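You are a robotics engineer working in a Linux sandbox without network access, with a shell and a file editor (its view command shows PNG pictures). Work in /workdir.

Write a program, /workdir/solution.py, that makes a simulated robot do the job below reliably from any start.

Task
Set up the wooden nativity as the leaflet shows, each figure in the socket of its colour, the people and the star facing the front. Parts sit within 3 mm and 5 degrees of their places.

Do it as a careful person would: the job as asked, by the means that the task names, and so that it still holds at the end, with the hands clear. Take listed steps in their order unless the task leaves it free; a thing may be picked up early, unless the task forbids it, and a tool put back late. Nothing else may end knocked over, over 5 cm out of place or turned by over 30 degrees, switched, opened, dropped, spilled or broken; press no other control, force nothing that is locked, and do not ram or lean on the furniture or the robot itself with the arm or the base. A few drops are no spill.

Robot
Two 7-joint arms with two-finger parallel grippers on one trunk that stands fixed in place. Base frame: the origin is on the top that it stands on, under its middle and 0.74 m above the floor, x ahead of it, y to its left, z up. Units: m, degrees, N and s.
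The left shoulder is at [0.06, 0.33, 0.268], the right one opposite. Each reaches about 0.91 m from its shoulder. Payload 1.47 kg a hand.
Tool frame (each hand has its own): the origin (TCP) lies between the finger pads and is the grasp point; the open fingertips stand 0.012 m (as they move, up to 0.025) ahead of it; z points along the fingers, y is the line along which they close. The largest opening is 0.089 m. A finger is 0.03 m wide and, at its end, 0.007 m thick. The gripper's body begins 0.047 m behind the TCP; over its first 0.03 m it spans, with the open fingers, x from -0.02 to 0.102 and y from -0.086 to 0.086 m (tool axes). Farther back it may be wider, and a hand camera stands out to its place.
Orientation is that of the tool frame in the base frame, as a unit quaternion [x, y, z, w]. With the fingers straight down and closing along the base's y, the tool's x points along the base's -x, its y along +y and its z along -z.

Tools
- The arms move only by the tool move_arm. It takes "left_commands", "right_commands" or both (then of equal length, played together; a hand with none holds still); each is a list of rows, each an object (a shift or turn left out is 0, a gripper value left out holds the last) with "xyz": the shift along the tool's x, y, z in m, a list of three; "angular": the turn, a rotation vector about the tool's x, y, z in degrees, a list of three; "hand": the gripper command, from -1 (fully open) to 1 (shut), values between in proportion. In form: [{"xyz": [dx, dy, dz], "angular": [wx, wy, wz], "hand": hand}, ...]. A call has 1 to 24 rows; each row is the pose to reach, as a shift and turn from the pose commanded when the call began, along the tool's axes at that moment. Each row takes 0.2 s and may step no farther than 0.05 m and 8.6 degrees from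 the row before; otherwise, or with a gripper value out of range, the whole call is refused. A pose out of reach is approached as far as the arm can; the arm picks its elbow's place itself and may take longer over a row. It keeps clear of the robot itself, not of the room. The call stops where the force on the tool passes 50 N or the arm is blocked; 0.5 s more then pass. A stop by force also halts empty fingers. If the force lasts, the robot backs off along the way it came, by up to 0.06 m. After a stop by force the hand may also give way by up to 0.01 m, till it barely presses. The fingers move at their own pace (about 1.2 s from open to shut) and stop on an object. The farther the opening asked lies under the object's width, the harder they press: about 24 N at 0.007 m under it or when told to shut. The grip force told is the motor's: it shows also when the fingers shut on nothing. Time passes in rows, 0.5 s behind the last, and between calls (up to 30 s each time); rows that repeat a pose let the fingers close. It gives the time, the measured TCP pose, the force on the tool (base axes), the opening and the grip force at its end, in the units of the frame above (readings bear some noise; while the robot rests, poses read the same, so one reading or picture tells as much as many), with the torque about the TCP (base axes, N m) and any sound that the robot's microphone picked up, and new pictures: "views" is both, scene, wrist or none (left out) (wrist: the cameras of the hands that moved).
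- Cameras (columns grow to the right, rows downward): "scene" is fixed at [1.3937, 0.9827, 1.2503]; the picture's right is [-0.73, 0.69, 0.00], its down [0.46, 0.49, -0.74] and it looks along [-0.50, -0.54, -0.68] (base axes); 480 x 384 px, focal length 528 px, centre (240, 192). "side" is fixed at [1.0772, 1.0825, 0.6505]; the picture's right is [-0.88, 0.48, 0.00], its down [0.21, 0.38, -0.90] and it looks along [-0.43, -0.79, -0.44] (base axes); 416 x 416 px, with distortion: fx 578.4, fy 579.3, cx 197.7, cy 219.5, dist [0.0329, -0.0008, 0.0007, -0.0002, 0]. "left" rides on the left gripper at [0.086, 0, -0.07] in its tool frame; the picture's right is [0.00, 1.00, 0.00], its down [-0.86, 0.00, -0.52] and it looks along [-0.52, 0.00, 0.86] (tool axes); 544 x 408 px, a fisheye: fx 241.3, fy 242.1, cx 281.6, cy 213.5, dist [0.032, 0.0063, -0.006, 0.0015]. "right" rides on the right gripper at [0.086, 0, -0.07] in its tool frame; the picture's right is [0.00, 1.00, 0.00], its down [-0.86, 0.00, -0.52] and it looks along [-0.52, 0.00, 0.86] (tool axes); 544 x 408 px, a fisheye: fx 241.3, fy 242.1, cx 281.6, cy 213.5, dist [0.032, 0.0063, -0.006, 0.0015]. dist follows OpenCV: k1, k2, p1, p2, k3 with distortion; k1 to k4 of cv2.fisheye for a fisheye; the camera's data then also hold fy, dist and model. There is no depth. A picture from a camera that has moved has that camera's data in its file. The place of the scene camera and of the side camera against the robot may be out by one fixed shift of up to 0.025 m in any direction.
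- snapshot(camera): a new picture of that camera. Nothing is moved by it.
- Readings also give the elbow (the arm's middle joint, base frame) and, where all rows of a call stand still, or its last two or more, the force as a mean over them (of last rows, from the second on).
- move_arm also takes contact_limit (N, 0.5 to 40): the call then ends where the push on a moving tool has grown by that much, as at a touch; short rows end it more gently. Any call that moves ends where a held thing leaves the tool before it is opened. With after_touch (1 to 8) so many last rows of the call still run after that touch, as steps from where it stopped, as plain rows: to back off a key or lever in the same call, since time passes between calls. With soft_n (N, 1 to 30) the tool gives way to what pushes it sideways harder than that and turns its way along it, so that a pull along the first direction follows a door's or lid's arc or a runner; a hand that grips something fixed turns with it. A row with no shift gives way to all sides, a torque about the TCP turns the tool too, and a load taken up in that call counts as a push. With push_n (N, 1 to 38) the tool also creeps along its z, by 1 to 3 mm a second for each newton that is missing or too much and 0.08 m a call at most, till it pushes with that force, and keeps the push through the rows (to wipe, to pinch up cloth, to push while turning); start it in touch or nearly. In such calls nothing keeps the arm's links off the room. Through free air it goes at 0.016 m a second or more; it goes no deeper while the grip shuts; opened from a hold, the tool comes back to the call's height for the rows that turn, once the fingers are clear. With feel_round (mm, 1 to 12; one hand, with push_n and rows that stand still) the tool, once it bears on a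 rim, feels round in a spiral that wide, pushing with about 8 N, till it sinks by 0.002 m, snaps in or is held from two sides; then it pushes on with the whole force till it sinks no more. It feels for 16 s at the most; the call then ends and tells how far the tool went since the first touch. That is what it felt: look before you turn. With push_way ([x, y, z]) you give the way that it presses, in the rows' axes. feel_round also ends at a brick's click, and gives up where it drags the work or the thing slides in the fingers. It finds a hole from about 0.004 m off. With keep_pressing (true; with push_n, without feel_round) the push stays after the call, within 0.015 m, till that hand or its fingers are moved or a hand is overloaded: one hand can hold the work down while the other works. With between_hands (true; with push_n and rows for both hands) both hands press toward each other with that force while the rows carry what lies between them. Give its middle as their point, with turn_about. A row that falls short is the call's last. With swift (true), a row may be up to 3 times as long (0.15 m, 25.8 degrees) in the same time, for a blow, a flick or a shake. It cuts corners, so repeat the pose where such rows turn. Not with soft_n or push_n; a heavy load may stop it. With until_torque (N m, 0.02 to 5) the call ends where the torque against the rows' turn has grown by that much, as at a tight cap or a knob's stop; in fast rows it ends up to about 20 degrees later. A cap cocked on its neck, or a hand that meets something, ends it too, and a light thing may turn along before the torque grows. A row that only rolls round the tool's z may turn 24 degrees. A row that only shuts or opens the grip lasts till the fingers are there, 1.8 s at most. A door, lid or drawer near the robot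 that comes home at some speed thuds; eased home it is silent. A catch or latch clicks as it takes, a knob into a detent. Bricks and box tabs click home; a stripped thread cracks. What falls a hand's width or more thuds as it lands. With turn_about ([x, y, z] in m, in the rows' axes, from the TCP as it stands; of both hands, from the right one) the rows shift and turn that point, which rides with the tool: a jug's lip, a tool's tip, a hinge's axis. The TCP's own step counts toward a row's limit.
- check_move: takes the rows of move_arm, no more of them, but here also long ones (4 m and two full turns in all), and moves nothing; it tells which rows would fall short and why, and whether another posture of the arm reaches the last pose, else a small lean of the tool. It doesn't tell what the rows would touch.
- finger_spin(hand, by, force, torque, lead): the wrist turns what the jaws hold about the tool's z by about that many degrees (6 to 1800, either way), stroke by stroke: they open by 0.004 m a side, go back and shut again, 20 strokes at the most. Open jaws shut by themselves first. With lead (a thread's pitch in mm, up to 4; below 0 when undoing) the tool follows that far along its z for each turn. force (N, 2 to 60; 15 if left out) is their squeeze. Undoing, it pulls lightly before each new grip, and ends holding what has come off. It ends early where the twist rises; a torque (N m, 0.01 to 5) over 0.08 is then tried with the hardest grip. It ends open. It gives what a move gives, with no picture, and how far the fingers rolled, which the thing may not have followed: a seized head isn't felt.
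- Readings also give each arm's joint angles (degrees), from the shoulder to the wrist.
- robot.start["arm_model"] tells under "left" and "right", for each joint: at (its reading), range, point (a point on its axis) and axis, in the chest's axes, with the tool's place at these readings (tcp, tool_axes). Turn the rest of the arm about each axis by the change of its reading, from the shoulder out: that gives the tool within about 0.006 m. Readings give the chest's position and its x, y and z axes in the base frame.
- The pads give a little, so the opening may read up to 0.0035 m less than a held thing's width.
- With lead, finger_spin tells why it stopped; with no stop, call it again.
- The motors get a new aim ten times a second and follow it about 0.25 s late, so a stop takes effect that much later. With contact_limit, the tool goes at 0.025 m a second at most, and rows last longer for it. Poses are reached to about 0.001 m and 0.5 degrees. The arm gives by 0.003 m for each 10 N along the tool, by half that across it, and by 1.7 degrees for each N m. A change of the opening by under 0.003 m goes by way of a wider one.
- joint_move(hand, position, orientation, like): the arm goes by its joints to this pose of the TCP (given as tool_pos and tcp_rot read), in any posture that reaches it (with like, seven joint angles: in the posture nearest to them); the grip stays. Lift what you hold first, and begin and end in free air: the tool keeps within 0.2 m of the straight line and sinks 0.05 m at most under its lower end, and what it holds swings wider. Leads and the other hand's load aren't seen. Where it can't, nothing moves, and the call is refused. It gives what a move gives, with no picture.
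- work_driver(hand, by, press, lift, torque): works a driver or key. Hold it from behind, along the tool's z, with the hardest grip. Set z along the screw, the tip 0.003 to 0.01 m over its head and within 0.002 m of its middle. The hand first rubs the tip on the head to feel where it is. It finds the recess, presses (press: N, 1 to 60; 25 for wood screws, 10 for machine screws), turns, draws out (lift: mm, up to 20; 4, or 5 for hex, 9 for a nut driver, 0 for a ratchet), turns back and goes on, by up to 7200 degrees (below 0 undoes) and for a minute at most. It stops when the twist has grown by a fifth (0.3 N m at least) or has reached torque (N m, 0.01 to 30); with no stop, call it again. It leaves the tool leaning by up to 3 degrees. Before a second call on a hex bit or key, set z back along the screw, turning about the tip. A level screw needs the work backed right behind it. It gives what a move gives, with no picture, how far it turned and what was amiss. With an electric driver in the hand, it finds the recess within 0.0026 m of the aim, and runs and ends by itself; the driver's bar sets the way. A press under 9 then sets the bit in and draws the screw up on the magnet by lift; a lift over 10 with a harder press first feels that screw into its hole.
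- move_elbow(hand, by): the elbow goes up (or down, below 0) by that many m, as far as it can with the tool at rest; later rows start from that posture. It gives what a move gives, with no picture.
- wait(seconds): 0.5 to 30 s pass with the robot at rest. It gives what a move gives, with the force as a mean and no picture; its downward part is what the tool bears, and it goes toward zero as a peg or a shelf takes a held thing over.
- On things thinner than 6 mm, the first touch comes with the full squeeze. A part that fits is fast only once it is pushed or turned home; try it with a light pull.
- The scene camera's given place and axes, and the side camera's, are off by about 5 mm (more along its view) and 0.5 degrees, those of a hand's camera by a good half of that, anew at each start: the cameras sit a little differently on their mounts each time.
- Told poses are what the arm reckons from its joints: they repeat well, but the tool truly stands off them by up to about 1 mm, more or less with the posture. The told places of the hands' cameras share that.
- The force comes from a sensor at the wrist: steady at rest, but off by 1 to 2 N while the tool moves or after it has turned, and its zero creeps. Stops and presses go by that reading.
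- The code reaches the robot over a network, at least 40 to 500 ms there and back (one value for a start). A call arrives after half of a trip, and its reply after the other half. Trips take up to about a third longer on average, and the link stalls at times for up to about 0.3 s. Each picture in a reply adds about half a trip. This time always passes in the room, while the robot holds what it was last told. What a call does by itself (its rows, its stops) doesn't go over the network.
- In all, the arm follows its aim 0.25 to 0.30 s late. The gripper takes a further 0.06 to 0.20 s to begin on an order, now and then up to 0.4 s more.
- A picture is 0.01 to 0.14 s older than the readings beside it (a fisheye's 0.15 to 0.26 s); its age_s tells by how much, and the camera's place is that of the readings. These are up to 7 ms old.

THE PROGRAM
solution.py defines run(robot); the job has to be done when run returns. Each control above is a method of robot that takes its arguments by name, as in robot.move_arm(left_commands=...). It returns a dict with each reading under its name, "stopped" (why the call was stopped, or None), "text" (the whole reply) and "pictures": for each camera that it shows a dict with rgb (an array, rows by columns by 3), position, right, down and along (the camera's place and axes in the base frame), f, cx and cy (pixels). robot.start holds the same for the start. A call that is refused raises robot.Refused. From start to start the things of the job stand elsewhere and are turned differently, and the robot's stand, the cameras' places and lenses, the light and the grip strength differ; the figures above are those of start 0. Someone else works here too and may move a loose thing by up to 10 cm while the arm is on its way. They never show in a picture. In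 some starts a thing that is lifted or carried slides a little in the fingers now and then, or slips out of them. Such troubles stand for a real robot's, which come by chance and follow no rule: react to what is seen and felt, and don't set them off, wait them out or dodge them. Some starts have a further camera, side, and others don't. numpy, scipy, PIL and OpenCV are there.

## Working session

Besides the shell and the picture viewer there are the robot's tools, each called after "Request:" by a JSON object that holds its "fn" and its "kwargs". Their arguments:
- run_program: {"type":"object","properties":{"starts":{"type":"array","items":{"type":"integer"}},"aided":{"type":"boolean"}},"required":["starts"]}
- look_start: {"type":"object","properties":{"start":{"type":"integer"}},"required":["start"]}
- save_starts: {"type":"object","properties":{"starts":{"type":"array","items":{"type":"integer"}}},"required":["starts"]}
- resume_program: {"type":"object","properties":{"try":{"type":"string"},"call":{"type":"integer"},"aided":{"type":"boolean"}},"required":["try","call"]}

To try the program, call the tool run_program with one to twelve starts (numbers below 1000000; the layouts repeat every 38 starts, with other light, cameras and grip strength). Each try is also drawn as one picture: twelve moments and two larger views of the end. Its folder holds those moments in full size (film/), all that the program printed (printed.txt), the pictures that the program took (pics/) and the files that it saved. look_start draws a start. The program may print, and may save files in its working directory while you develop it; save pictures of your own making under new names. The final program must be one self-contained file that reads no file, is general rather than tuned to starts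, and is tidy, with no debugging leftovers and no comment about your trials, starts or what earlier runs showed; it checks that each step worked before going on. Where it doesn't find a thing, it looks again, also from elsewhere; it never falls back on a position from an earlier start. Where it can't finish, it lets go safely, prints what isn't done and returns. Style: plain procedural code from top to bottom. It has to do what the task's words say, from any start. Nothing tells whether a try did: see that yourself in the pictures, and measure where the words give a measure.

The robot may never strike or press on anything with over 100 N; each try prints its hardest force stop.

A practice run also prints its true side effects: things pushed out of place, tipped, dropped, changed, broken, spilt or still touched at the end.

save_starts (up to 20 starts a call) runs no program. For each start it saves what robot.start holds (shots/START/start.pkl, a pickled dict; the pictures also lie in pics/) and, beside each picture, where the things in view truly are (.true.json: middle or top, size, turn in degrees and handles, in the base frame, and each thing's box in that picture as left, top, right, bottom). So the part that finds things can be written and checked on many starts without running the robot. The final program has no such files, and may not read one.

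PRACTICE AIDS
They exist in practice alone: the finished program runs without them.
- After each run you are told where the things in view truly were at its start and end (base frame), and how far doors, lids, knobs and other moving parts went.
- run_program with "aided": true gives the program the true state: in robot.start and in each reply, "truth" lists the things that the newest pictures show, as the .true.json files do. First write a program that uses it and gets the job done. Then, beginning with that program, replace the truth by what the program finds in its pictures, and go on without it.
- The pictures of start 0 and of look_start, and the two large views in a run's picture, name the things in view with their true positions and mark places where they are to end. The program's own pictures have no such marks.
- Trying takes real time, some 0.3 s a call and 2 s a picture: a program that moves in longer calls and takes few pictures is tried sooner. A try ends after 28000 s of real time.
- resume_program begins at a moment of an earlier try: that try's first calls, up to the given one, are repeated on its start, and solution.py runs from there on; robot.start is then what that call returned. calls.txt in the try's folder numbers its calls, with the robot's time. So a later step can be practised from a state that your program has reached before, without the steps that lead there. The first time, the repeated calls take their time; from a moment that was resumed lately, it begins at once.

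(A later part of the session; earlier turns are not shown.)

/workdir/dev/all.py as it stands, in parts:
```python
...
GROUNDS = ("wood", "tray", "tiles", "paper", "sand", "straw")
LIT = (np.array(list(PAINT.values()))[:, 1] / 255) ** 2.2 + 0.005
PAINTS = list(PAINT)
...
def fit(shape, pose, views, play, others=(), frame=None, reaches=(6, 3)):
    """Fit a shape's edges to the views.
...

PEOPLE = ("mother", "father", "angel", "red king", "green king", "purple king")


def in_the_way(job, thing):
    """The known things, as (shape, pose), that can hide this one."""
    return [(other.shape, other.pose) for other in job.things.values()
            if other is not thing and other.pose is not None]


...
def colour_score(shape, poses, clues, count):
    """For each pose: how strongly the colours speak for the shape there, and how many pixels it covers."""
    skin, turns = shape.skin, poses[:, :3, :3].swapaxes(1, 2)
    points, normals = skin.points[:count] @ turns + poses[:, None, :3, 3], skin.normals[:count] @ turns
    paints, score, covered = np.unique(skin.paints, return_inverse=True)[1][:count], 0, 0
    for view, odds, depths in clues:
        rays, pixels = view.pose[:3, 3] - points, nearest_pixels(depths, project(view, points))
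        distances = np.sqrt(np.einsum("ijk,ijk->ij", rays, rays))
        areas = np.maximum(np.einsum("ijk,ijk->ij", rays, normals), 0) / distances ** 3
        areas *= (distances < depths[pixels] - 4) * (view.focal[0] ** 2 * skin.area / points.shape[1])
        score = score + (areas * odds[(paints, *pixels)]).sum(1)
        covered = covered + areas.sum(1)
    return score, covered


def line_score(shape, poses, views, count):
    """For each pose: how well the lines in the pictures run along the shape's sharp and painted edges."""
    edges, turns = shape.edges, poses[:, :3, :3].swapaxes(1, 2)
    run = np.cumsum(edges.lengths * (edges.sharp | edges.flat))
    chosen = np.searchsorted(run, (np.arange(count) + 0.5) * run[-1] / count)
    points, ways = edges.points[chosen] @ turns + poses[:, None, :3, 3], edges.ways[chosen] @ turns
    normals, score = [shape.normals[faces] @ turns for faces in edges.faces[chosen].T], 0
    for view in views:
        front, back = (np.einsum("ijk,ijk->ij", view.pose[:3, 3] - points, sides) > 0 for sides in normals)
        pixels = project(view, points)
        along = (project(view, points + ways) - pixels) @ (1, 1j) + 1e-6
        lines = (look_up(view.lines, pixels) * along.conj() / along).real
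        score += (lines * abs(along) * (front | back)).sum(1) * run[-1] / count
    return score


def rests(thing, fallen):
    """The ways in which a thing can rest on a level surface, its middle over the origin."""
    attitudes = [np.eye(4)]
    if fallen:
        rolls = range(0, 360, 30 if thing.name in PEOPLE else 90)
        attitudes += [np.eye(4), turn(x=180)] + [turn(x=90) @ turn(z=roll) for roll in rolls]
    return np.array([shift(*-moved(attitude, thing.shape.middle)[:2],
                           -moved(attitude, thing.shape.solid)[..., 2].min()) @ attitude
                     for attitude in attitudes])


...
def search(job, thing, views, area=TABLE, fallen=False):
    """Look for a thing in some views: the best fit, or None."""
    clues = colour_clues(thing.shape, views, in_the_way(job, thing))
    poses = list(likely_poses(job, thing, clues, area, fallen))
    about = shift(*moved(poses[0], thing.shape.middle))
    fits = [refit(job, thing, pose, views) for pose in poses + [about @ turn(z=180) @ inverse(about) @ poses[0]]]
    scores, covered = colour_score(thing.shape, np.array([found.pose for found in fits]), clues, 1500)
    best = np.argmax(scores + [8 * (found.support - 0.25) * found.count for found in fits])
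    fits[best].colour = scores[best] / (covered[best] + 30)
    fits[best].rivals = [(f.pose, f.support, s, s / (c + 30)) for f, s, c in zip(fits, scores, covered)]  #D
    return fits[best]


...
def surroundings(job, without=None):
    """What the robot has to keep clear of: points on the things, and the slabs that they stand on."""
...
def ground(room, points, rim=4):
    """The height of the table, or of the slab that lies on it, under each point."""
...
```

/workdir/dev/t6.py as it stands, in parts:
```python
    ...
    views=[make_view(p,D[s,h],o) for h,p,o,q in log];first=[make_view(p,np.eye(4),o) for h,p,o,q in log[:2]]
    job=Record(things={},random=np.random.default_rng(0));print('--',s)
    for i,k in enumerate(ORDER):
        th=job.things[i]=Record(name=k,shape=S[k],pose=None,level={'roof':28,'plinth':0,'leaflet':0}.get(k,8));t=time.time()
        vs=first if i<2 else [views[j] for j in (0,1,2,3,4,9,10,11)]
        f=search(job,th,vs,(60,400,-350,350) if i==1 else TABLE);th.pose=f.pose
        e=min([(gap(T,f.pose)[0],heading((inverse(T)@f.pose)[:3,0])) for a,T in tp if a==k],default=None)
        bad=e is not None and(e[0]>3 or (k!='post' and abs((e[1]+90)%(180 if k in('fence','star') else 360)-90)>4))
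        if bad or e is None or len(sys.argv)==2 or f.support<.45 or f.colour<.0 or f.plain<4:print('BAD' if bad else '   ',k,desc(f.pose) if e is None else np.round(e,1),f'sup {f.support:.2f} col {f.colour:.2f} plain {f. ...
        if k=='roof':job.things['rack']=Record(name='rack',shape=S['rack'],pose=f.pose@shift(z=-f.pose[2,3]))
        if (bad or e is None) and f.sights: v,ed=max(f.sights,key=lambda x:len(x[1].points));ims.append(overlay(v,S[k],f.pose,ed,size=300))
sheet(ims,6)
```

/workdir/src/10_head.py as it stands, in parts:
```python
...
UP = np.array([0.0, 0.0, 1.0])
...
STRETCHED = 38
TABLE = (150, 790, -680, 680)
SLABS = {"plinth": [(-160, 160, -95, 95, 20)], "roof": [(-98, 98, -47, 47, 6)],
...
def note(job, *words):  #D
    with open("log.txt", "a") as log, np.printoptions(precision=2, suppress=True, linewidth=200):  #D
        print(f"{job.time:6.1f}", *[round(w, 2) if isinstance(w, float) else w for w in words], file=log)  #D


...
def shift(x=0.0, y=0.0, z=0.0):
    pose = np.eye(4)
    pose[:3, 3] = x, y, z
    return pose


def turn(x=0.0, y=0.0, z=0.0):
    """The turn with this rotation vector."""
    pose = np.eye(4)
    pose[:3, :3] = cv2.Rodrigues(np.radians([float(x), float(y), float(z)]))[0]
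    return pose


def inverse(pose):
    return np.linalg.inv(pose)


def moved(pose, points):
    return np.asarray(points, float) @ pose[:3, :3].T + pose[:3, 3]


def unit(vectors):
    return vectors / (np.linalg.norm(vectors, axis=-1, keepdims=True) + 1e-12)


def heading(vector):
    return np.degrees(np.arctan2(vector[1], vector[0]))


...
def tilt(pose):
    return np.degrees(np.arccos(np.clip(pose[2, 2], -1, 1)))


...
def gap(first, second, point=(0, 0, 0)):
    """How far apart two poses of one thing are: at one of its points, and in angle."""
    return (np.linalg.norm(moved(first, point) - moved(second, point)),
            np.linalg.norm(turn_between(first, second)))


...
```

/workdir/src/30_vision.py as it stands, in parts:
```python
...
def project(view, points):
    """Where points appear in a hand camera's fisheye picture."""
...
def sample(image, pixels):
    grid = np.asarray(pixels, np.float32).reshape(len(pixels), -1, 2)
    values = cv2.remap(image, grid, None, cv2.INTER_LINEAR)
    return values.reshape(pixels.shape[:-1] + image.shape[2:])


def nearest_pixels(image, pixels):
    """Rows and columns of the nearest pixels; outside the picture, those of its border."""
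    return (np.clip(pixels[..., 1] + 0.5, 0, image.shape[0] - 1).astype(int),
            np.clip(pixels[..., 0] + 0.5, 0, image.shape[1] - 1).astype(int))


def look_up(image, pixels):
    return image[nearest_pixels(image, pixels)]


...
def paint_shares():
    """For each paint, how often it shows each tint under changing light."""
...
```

View /workdir/pics/a.png

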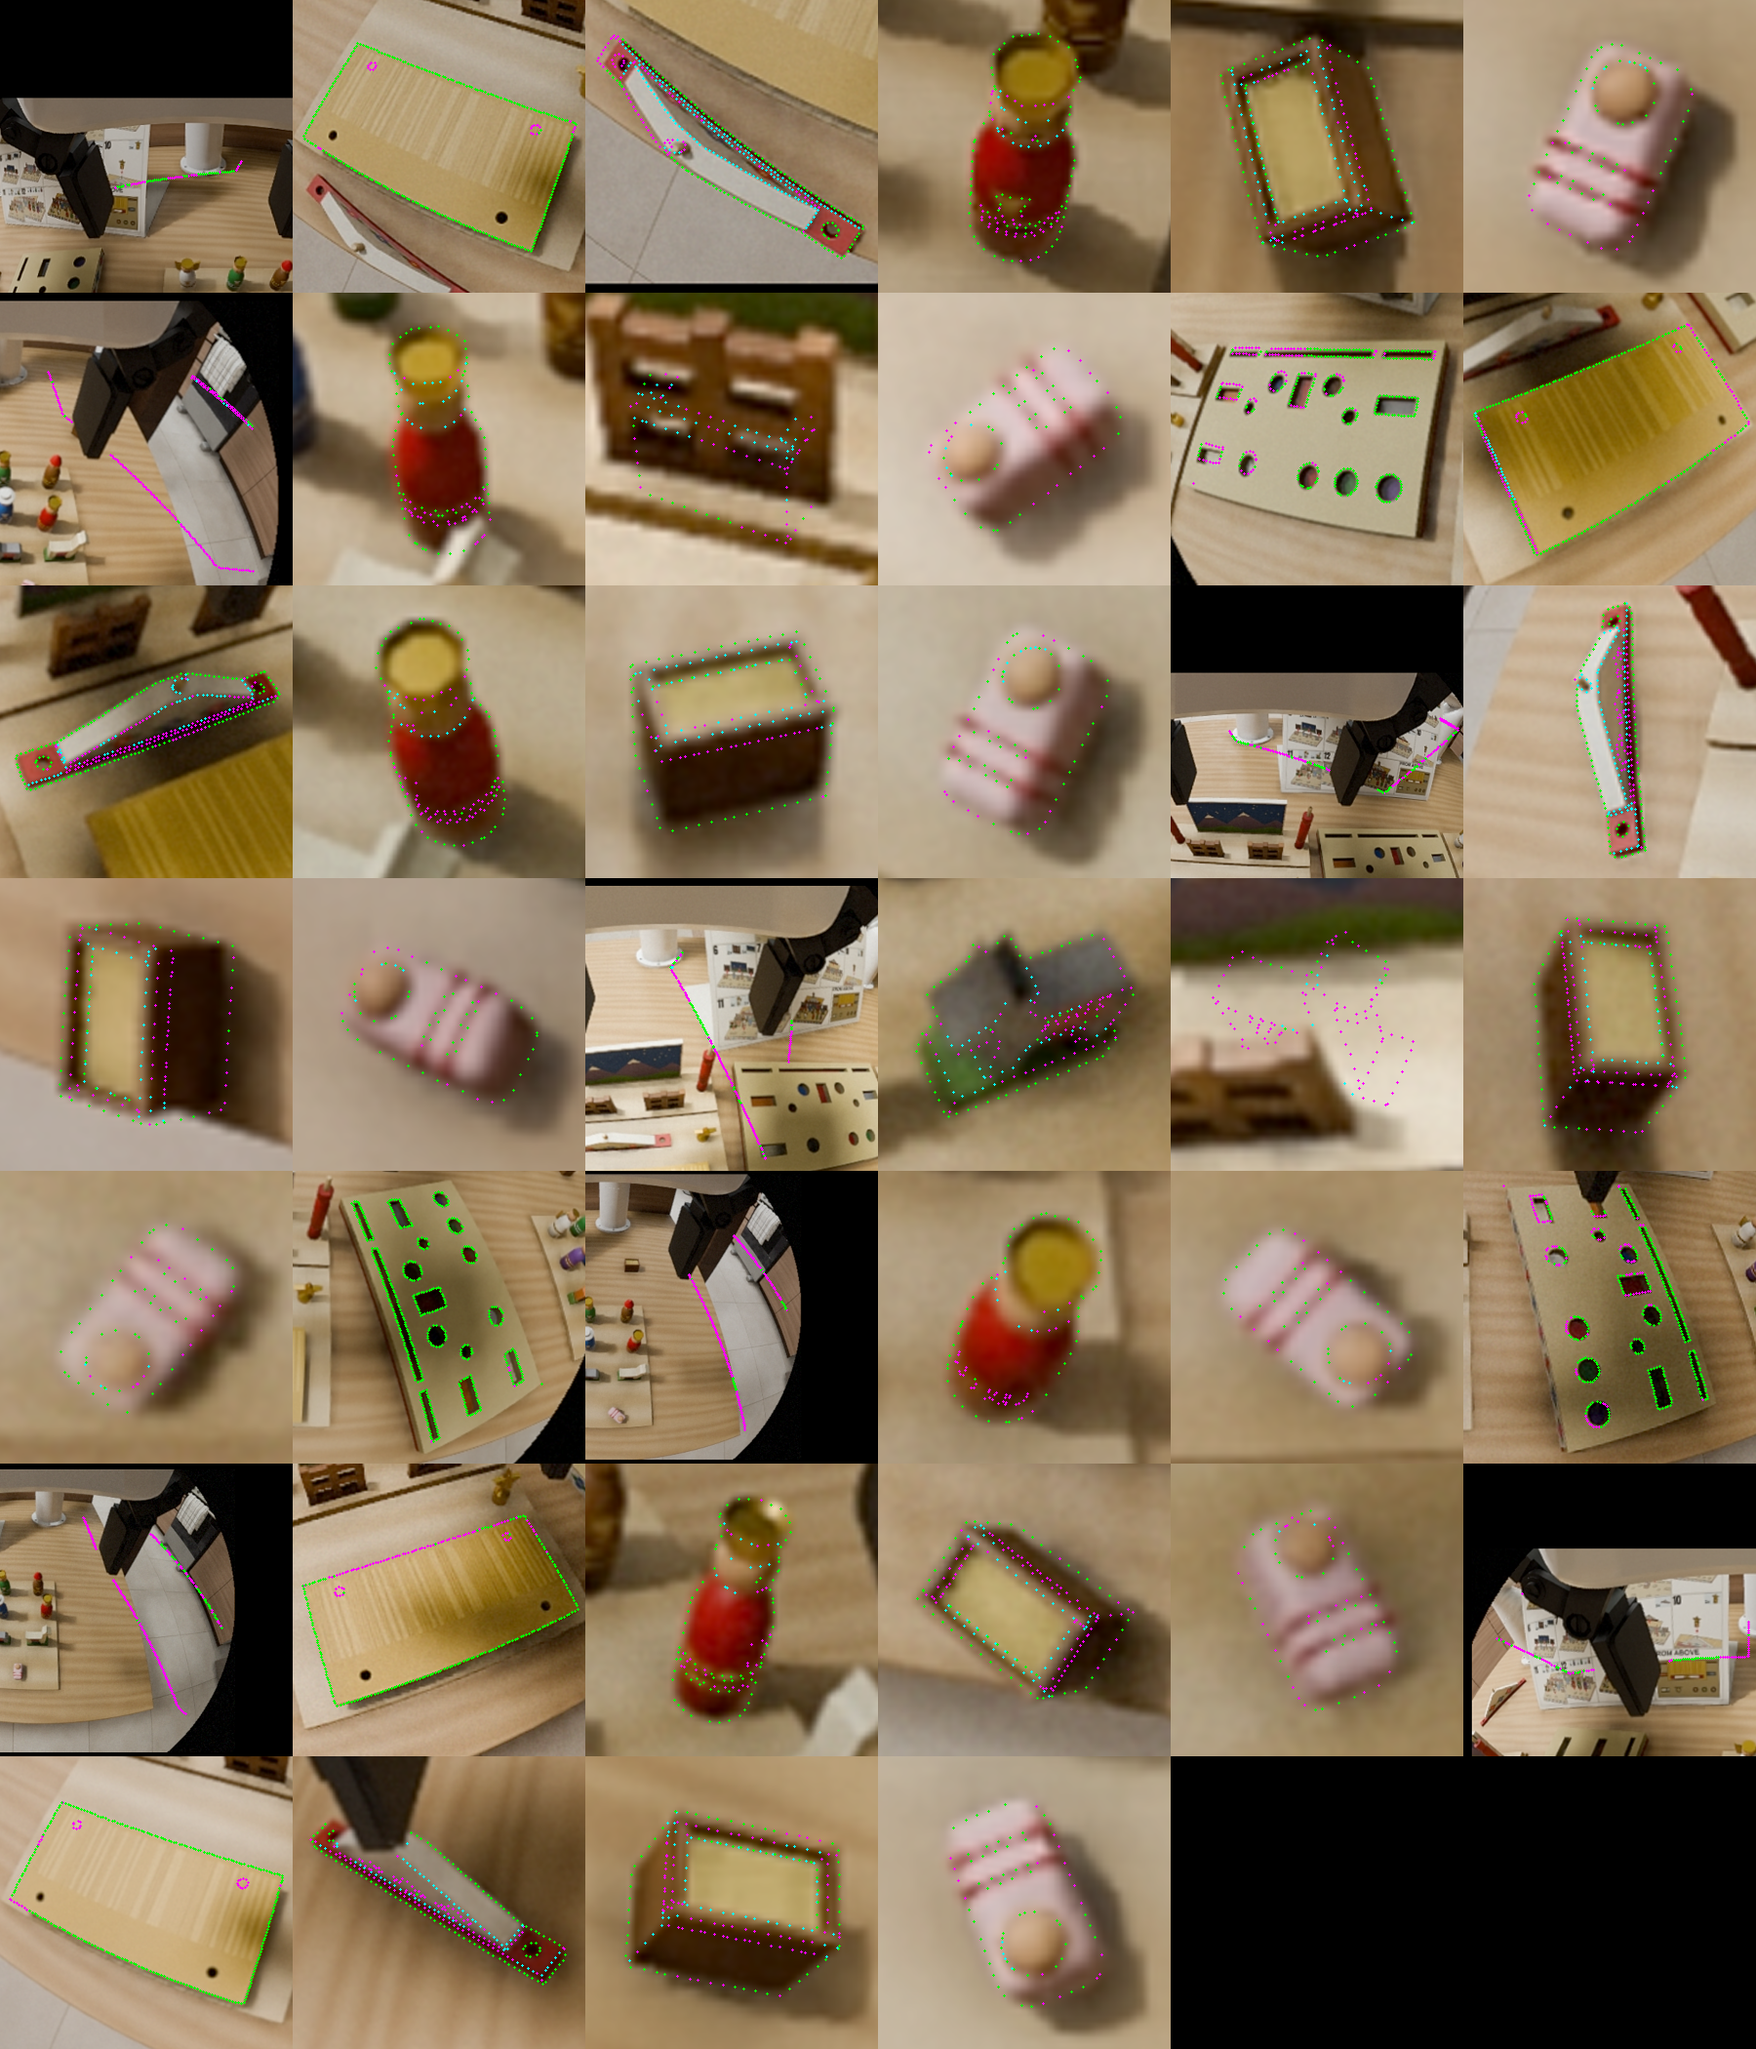

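```bash
cd /workdir; cat > src/40_find.py <<'E'
# ---------------------------------------------------------------- finding things

def in_the_way(job, thing):
    """The known things, as (shape, pose), that can hide this one."""
    return [(other.shape, other.pose) for other in job.things.values()
            if other is not thing and other.pose is not None]


def depth_picture(view, others):
    """For each pixel: the distance to the known thing that it shows, and that thing's number."""
    depths = np.where(view.clear, 2000, 0).astype(np.float32)
    owners = np.full(depths.shape, -1, np.int8)
    for number, (shape, pose) in enumerate(others):
        points = moved(pose, shape.skin.points)
        pixels = project(view, points)
        seen = look_up(view.clear, pixels)
        is_slab = shape.high[2] < 30 and shape.radius > 150
        if seen.any() and not is_slab:
            distances = np.linalg.norm(points[seen] - view.pose[:3, 3], axis=1)
            spots = np.full(depths.shape, 2000, np.float32)
            np.minimum.at(spots, nearest_pixels(spots, pixels[seen]), distances)
            spread = np.sqrt(shape.skin.area / len(points)) * view.focal[0] / np.median(distances)
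            spots = cv2.erode(spots, np.ones((2 * round(0.7 * spread) + 1,) * 2))
            owners[spots < depths] = number
            depths = np.minimum(depths, spots)
    return depths, owners


def colour_clues(shape, view, others):
    """A view with the odds for each of a shape's paints, as against the ground and the known things."""
    shares, used = paint_shares(), np.unique(shape.skin.paints)
    grounds = [number for number in map(PAINTS.index, GROUNDS) if number not in used]
    anything, likes = shares.mean(0)[view.tints] + 1e-6, shares[grounds][:, view.tints]
    nearby = [cv2.blur(share, (61, 61)) + 0.01 for share in likes / (likes.sum(0) + anything)]
    wanted = (0.8 * shares[used] + 0.15 * shares[used].mean(0))[:, view.tints]
    odds = np.log(0.25 + wanted / ((likes * nearby).sum(0) + 0.6 * anything))
    depths, owners = depth_picture(view, others)
    width = int(90 * view.focal[0] / view.pose[2, 3])
    for paint, picture in zip(used, odds):
        if shape.radius < 92:
            picture -= np.maximum(cv2.blur(picture, (width, width)) + 0.5, 0)
        explained = np.array([paint in other.skin.paints for other, _ in others] + [False])[owners]
        picture[explained & (picture > 0)] = 0
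    return Record(view=view, odds=odds, depths=depths, lines=view.lines * (owners < 0))


def colour_score(shape, poses, clues, count):
    """For each pose: how strongly the colours speak for the shape there, and how many pixels it covers."""
    skin, turns = shape.skin, poses[:, :3, :3].swapaxes(1, 2)
    points, normals = skin.points[:count] @ turns + poses[:, None, :3, 3], skin.normals[:count] @ turns
    paints, score, covered = np.unique(skin.paints, return_inverse=True)[1][:count], 0, 0
    for clue in clues:
        rays, pixels = clue.view.pose[:3, 3] - points, nearest_pixels(clue.depths, project(clue.view, points))
        distances = np.sqrt(np.einsum("ijk,ijk->ij", rays, rays))
        areas = np.maximum(np.einsum("ijk,ijk->ij", rays, normals), 0) / distances ** 3
        areas *= (distances < clue.depths[pixels] - 4) * (clue.view.focal[0] ** 2 * skin.area / len(paints))
        score = score + (areas * clue.odds[(paints, *pixels)]).sum(1)
        covered = covered + areas.sum(1)
    return score, covered


def line_score(shape, poses, clues, count):
    """For each pose: how well the lines in the pictures run along the shape's sharp and painted edges."""
    edges, turns = shape.edges, poses[:, :3, :3].swapaxes(1, 2)
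    run = np.cumsum(edges.lengths * (edges.sharp | edges.flat))
    chosen = np.searchsorted(run, (np.arange(count) + 0.5) * run[-1] / count)
    points, ways = edges.points[chosen] @ turns + poses[:, None, :3, 3], edges.ways[chosen] @ turns
    normals, score = [shape.normals[faces] @ turns for faces in edges.faces[chosen].T], 0
    for clue in clues:
        front, back = (np.einsum("ijk,ijk->ij", clue.view.pose[:3, 3] - points, sides) > 0 for sides in normals)
        pixels = project(clue.view, points)
        along = (project(clue.view, points + ways) - pixels) @ (1, 1j) + 1e-6
        lines = (look_up(clue.lines, pixels) * along.conj() / along).real
        score += (lines * abs(along) * (front | back)).sum(1) * run[-1] / count
    return score


def rests(thing, fallen):
    """The ways in which a thing can rest on a level surface, its middle over the origin."""
    attitudes = [np.eye(4)]
    if fallen:
        rolls = range(0, 360, 30 if thing.kind in PEOPLE else 90)
        attitudes += [np.eye(4), turn(x=180)] + [turn(x=90) @ turn(z=roll) for roll in rolls]
    return np.array([shift(*-moved(attitude, thing.shape.middle)[:2],
                           -moved(attitude, thing.shape.solid)[..., 2].min()) @ attitude
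                     for attitude in attitudes])


def likely_poses(job, thing, clues, area, fallen):
    """A few poses in an area that the pictures speak for.

    A guess is (x, y, yaw, way of resting, level).  Guesses begin with one point of the skin at a
    spot where the views agree on its paint, and the best of them are bred for some rounds.
    """
    shape, random, room = thing.shape, job.random, surroundings(job, thing)
    attitudes = rests(thing, fallen)

    def as_poses(guesses):
        poses = np.tile(np.eye(4), (len(guesses), 1, 1))
        poses[:, :3, :3] = Rotation.from_rotvec(guesses[:, 2:3] * UP, degrees=True).as_matrix()
        poses[:, :3, 3] = np.c_[guesses[:, :2], levels(guesses)]
        return poses @ attitudes[guesses[:, 3].astype(int)]

    def levels(guesses):
        return np.where(guesses[:, 4] > 0.5, thing.level, ground(room, guesses[:, :3] * (1, 1, 0), rim=0))

    def scores(guesses, samples, with_lines):
        batches = np.array_split(as_poses(guesses), len(guesses) * samples // 15000 + 1)
        return np.concatenate([colour_score(shape, poses, clues, samples)[0]
                               + (3 * line_score(shape, poses, clues, samples) if with_lines else 0)
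                               for poses in batches])

    (x0, x1, y0, y1), (yaw0, yaw1) = area, (45, 135) if thing.kind == "leaflet" else (-180, 180)
    count = int((x1 - x0) * (y1 - y0) / 6) + 20000
    guesses = random.uniform((x0, y0, 0, 0, 0), (x1, y1, 0, len(attitudes), 1), (count, 5))
    anchors = random.integers(0, len(shape.skin.points), count)
    heights = np.array([moved(attitude, shape.skin.points)[:, 2] for attitude in attitudes])
    spots = np.c_[guesses[:, :2], levels(guesses) + heights[guesses[:, 3].astype(int), anchors]]
    paints, heat = np.unique(shape.skin.paints, return_inverse=True)[1][anchors], np.zeros(count)
    for clue in clues:
        pixels = nearest_pixels(clue.depths, project(clue.view, spots))
        in_front = np.linalg.norm(spots - clue.view.pose[:3, 3], axis=1) < clue.depths[pixels] - 4
        heat += clue.odds[(paints, *pixels)] * in_front
    hottest = np.argsort(-heat)[:count // 12]
    cells = np.c_[spots[hottest] // (shape.radius / 8), paints[hottest]]
    hottest = np.repeat(hottest[np.sort(np.unique(cells, axis=0, return_index=True)[1])[:500]], 15)
    guesses = guesses[hottest]
    guesses[:, 2] = random.uniform(yaw0, yaw1, len(guesses))
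    poses = as_poses(guesses)
    placed = (poses[:, :2, :3] @ shape.skin.points[anchors[hottest], :, None])[..., 0] + poses[:, :2, 3]
    guesses[:, :2] += spots[hottest, :2] - placed

    step, detail = min(shape.radius / 3, 9 + shape.radius / 20), 1 + int(shape.radius / 70)
    for samples, kept, scatter in ((25, 70, 1), (50, 25, 0.6), (80, 14, 0.35), (120, 9, 0.2), (200, 7, 0.1), (300, 5, 0)):
        guesses, best = guesses[np.argsort(-scores(guesses, samples * detail, scatter < 1))], []
        while len(guesses) and len(best) < kept:
            best.append(guesses[0])
            off = guesses - guesses[0]
            guesses = guesses[(np.hypot(off[:, 0], off[:, 1]) > step) | (abs((off[:, 2] + 180) % 360 - 180) > 50)
                              | (guesses[:, 3] // 1 != guesses[0, 3] // 1)]
        children = np.repeat(best, 24, axis=0)
        children[:, :3] += random.normal(0, scatter, (len(children), 3)) * (0.7 * step, 0.7 * step, 25 / detail)
        children[::5, 2] += 180 * (yaw1 - yaw0 > 180)
        children[::3, 4] = random.random(len(children[::3]))
        guesses = np.r_[best, children]
    return as_poses(np.array(best))


def turn_to_marks(thing, pose, views, others):
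    """Turn a thing about its axis to where its painted marks show; also tell how plainly they do."""
    shape, edges = thing.shape, thing.shape.edges
    points, faces = edges.points[edges.flat], edges.faces[edges.flat, 0]
    outward = np.cross(edges.ways[edges.flat], shape.normals[faces])
    outward *= np.sign(((points - shape.corners[faces].mean(1)) * outward).sum(1))[:, None]
    expected = unit(np.log(LIT[edges.paints[edges.flat, 0]] / LIT[edges.paints[edges.flat, 1]]))
    yaws = np.arange(0, 360, 2 if thing.kind in PEOPLE else 180)
    poses = np.array([pose @ turn(z=yaw) for yaw in yaws])
    turns, scores = poses[:, :3, :3].swapaxes(1, 2), np.zeros(len(poses))
    inner, outer = ((points + aside * outward) @ turns + pose[:3, 3] for aside in (-1.1, 1.6))
    for view in views:
        rays, pixels = view.pose[:3, 3] - inner, project(view, inner)
        distances = np.linalg.norm(rays, axis=2)
        weights = np.maximum((rays * (shape.normals[faces] @ turns)).sum(2) / distances - 0.2, 0)
        weights *= (distances < look_up(depth_picture(view, others)[0], pixels)) * (view.focal[0] / distances) ** 2
        contrast = np.log((sample(view.light, pixels) + 0.005) / (sample(view.light, project(view, outer)) + 0.005))
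        scores += (weights * (np.tanh(2 * (contrast * expected).sum(2)) - 0.2)) @ edges.lengths[edges.flat]
    best = scores.argmax()
    return poses[best], scores[best] - scores[abs((yaws - yaws[best] + 180) % 360 - 180) > 35].max()


def refit(job, thing, pose, views, reaches=(5, 3)):
    """Fit a thing that stands or lies somewhere; plain tells how surely the views show its front."""
    others, plain = in_the_way(job, thing), np.inf
    nearest = min(gap(view.pose, pose)[0] for view in views)
    views = [view for view in views if gap(view.pose, pose)[0] < max(1.6 * nearest, 380) + thing.shape.radius]
    play = (3, 3, 0.01, 0, 0, 8) if tilt(pose) < 0.5 else (3, 3, 0.2, 3, 3, 8)
    found = fit(thing.shape, pose, views, play, others, reaches=reaches)
    if thing.kind in MARKED:
        turned, plain = turn_to_marks(thing, found.pose, views, others)
        found = fit(thing.shape, turned, views, play, others, reaches=(3,))
    found.plain = plain
    return found


def search(job, thing, views, area=TABLE, fallen=False):
    """Look for a thing in some views: the best fit, or None."""
    shape, room = thing.shape, surroundings(job, thing)
    clues = [colour_clues(shape, view, in_the_way(job, thing)) for view in views]

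    def judged(pose):
        found = refit(job, thing, pose, views, (8, 5, 3) if shape.radius > 150 else (5, 3))
        (score,), (covered,) = colour_score(shape, found.pose[None], clues, 1500)
        found.colour = score / (covered + 30)
        found.sound = (room.tree.query(moved(found.pose, shape.cloud))[0] < 4).mean() < 0.25 or thing.kind == "baby"
        found.merit = score + 8 * (found.support - 0.25) * found.count - 1e6 * (not found.sound)
        return found

    fits = [judged(pose) for pose in likely_poses(job, thing, clues, area, fallen)]
    pose = max(fits, key=lambda found: found.merit).pose
    about = shift(*moved(pose, shape.middle))
    ray = sum(unit(view.pose[:3, 3] - pose[:3, 3]) / gap(view.pose, pose)[0] ** 3 for view in views)
    foot = moved(pose, shape.solid)[..., 2].min()
    fits += [judged(shift(*ray / ray[2] * (level - foot)) @ pose)
             for level in (thing.level, float(ground(room, about[:3, 3], rim=0)))]
    fits.append(judged(about @ turn(z=180) @ inverse(about) @ pose))
    best = max(fits, key=lambda found: found.merit)
    job.last = best  #D
    note(job, "search", thing.name, best.pose[:3, 3], heading(best.pose[:3, 0]), tilt(best.pose), "sup", best.support, best.count, "col", best.colour, "plain", best.plain)  #D
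    least = 0.2 if thing.kind == "leaflet" else 0.4
    return best if best.sound and best.support > least and best.colour > -0.1 and best.count > 60 else None


E
python3 - <<'E'
f='/workdir/src/10_head.py';s=open(f).read()
s=s.replace("TABLE = (",'''PEOPLE = ("mother", "father", "angel", "red king", "green king", "purple king")
MARKED = ("mother", "father", "red king", "green king", "purple king", "roof", "gable")
TABLE = (''');open(f,'w').write(s)
E
cd dev; sed -i "s/Record(name=k,/Record(name=k,kind=k,/; s/f=search(job,th,vs,(60,400,-350,350) if i==1 else TABLE);/ok=search(job,th,vs,(60,400,-350,350) if i==1 else TABLE);f=job.last;/; s/job=Record(things/job=Record(time=0,things/; s/bad=e is not None and(e\[0\]>3/bad=ok is None or e is not None and(e[0]>(3 if i else 7)/; s/if bad or e is None or/if bad or i==1 or/; s/if (bad or e is None)/if (bad and k!='red king' or i==1)/" t6.py;  python3 t6.py 1 2 3 4 5 8 16 20
```

```text
-- 1
    leaflet (184.1,26.7,1.0) yaw 84.6 tilt 0.0 sup 0.44 col 0.24 plain inf 0.7s
    mother [1.6 2.8] sup 0.65 col 1.00 plain 0.1 1.3s
    purple king [0.9 1.1] sup 0.61 col 1.32 plain 2.8 1.3s
BAD green king [1.7 5.2] sup 0.67 col 1.53 plain 8.8 1.3s
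BAD red king [1.1 4.5] sup 0.60 col 1.39 plain 7.2 1.3s
-- 2
    leaflet (148.1,-0.5,1.0) yaw 113.0 tilt 0.0 sup 0.34 col 0.23 plain inf 0.7s
    gable [ 1.  -0.5] sup 0.73 col 0.31 plain 0.9 1.8s
    mother [ 1.3 -0.3] sup 0.62 col 0.95 plain 3.0 1.3s
BAD red king [  1.5 -10.5] sup 0.56 col 1.53 plain 4.4 1.3s
-- 3
    leaflet (110.1,-252.3,1.0) yaw 75.7 tilt 0.0 sup 0.38 col 0.45 plain inf 0.7s
BAD mother [   1.2 -173.4] sup 0.60 col 0.76 plain 0.1 1.2s
    purple king [1.1 0.7] sup 0.54 col 1.09 plain 0.1 1.2s
BAD red king [1.1 6.3] sup 0.59 col 1.41 plain 0.1 1.2s
-- 4
    leaflet (310.4,-49.0,1.0) yaw 89.8 tilt 0.0 sup 0.48 col 0.28 plain inf 0.7s
    mother [ 1.2 -0.6] sup 0.59 col 0.60 plain 0.4 1.4s
    purple king [1.2 0.3] sup 0.57 col 1.21 plain 2.7 1.3s
BAD red king [   1.2 -157.5] sup 0.56 col 1.01 plain 3.1 1.2s
    father [1.  1.7] sup 0.58 col 1.58 plain 1.9 1.4s
-- 5
    leaflet (327.7,-14.9,1.0) yaw 105.6 tilt 0.0 sup 0.61 col 0.26 plain inf 0.7s
    gable [ 0.6 -0.4] sup 0.62 col -0.01 plain 9.5 1.9s
BAD mother [  1.1 159.2] sup 0.54 col 0.52 plain 0.7 1.3s
    purple king [ 1.4 -0.4] sup 0.54 col 0.82 plain 0.4 1.3s
BAD red king [   1.2 -149.9] sup 0.51 col 1.01 plain 3.7 1.3s
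BAD father [1.2 4.2] sup 0.57 col 1.67 plain 5.5 1.3s
BAD llama [1.3 0. ] sup 0.52 col -0.14 plain inf 1.1s
-- 8
    leaflet (300.2,7.4,1.0) yaw 92.3 tilt 0.0 sup 0.56 col 0.23 plain inf 0.7s
    gable [ 1.  -0.1] sup 0.71 col 0.22 plain 1.0 1.6s
BAD mother [  0.8 138.4] sup 0.60 col 0.69 plain 0.9 1.3s
    red king [0.5 1.1] sup 0.56 col 1.21 plain 3.2 1.3s
    father [0.5 0.9] sup 0.59 col 1.73 plain 2.4 1.3s
-- 16
    leaflet (255.1,-46.0,1.0) yaw 89.1 tilt 0.0 sup 0.61 col 0.10 plain inf 0.7s
BAD purple king [0.9 7.5] sup 0.56 col 1.15 plain 3.3 1.5s
    green king [0.8 2.4] sup 0.56 col 1.39 plain 3.7 1.5s
BAD red king [ 0.8 -9. ] sup 0.56 col 1.38 plain 2.7 1.5s
BAD father [   0.7 -159.4] sup 0.61 col 1.75 plain 1.3 1.5s
-- 20
    leaflet (226.3,68.4,1.0) yaw 123.1 tilt 0.0 sup 0.28 col 0.35 plain inf 0.7s
BAD mother [   0.6 -148.8] sup 0.65 col 0.94 plain 1.6 1.3s
    purple king [0.6 1.4] sup 0.59 col 1.41 plain 2.3 1.4s
BAD red king [0.7 4.3] sup 0.60 col 1.51 plain 6.8 1.3s
```

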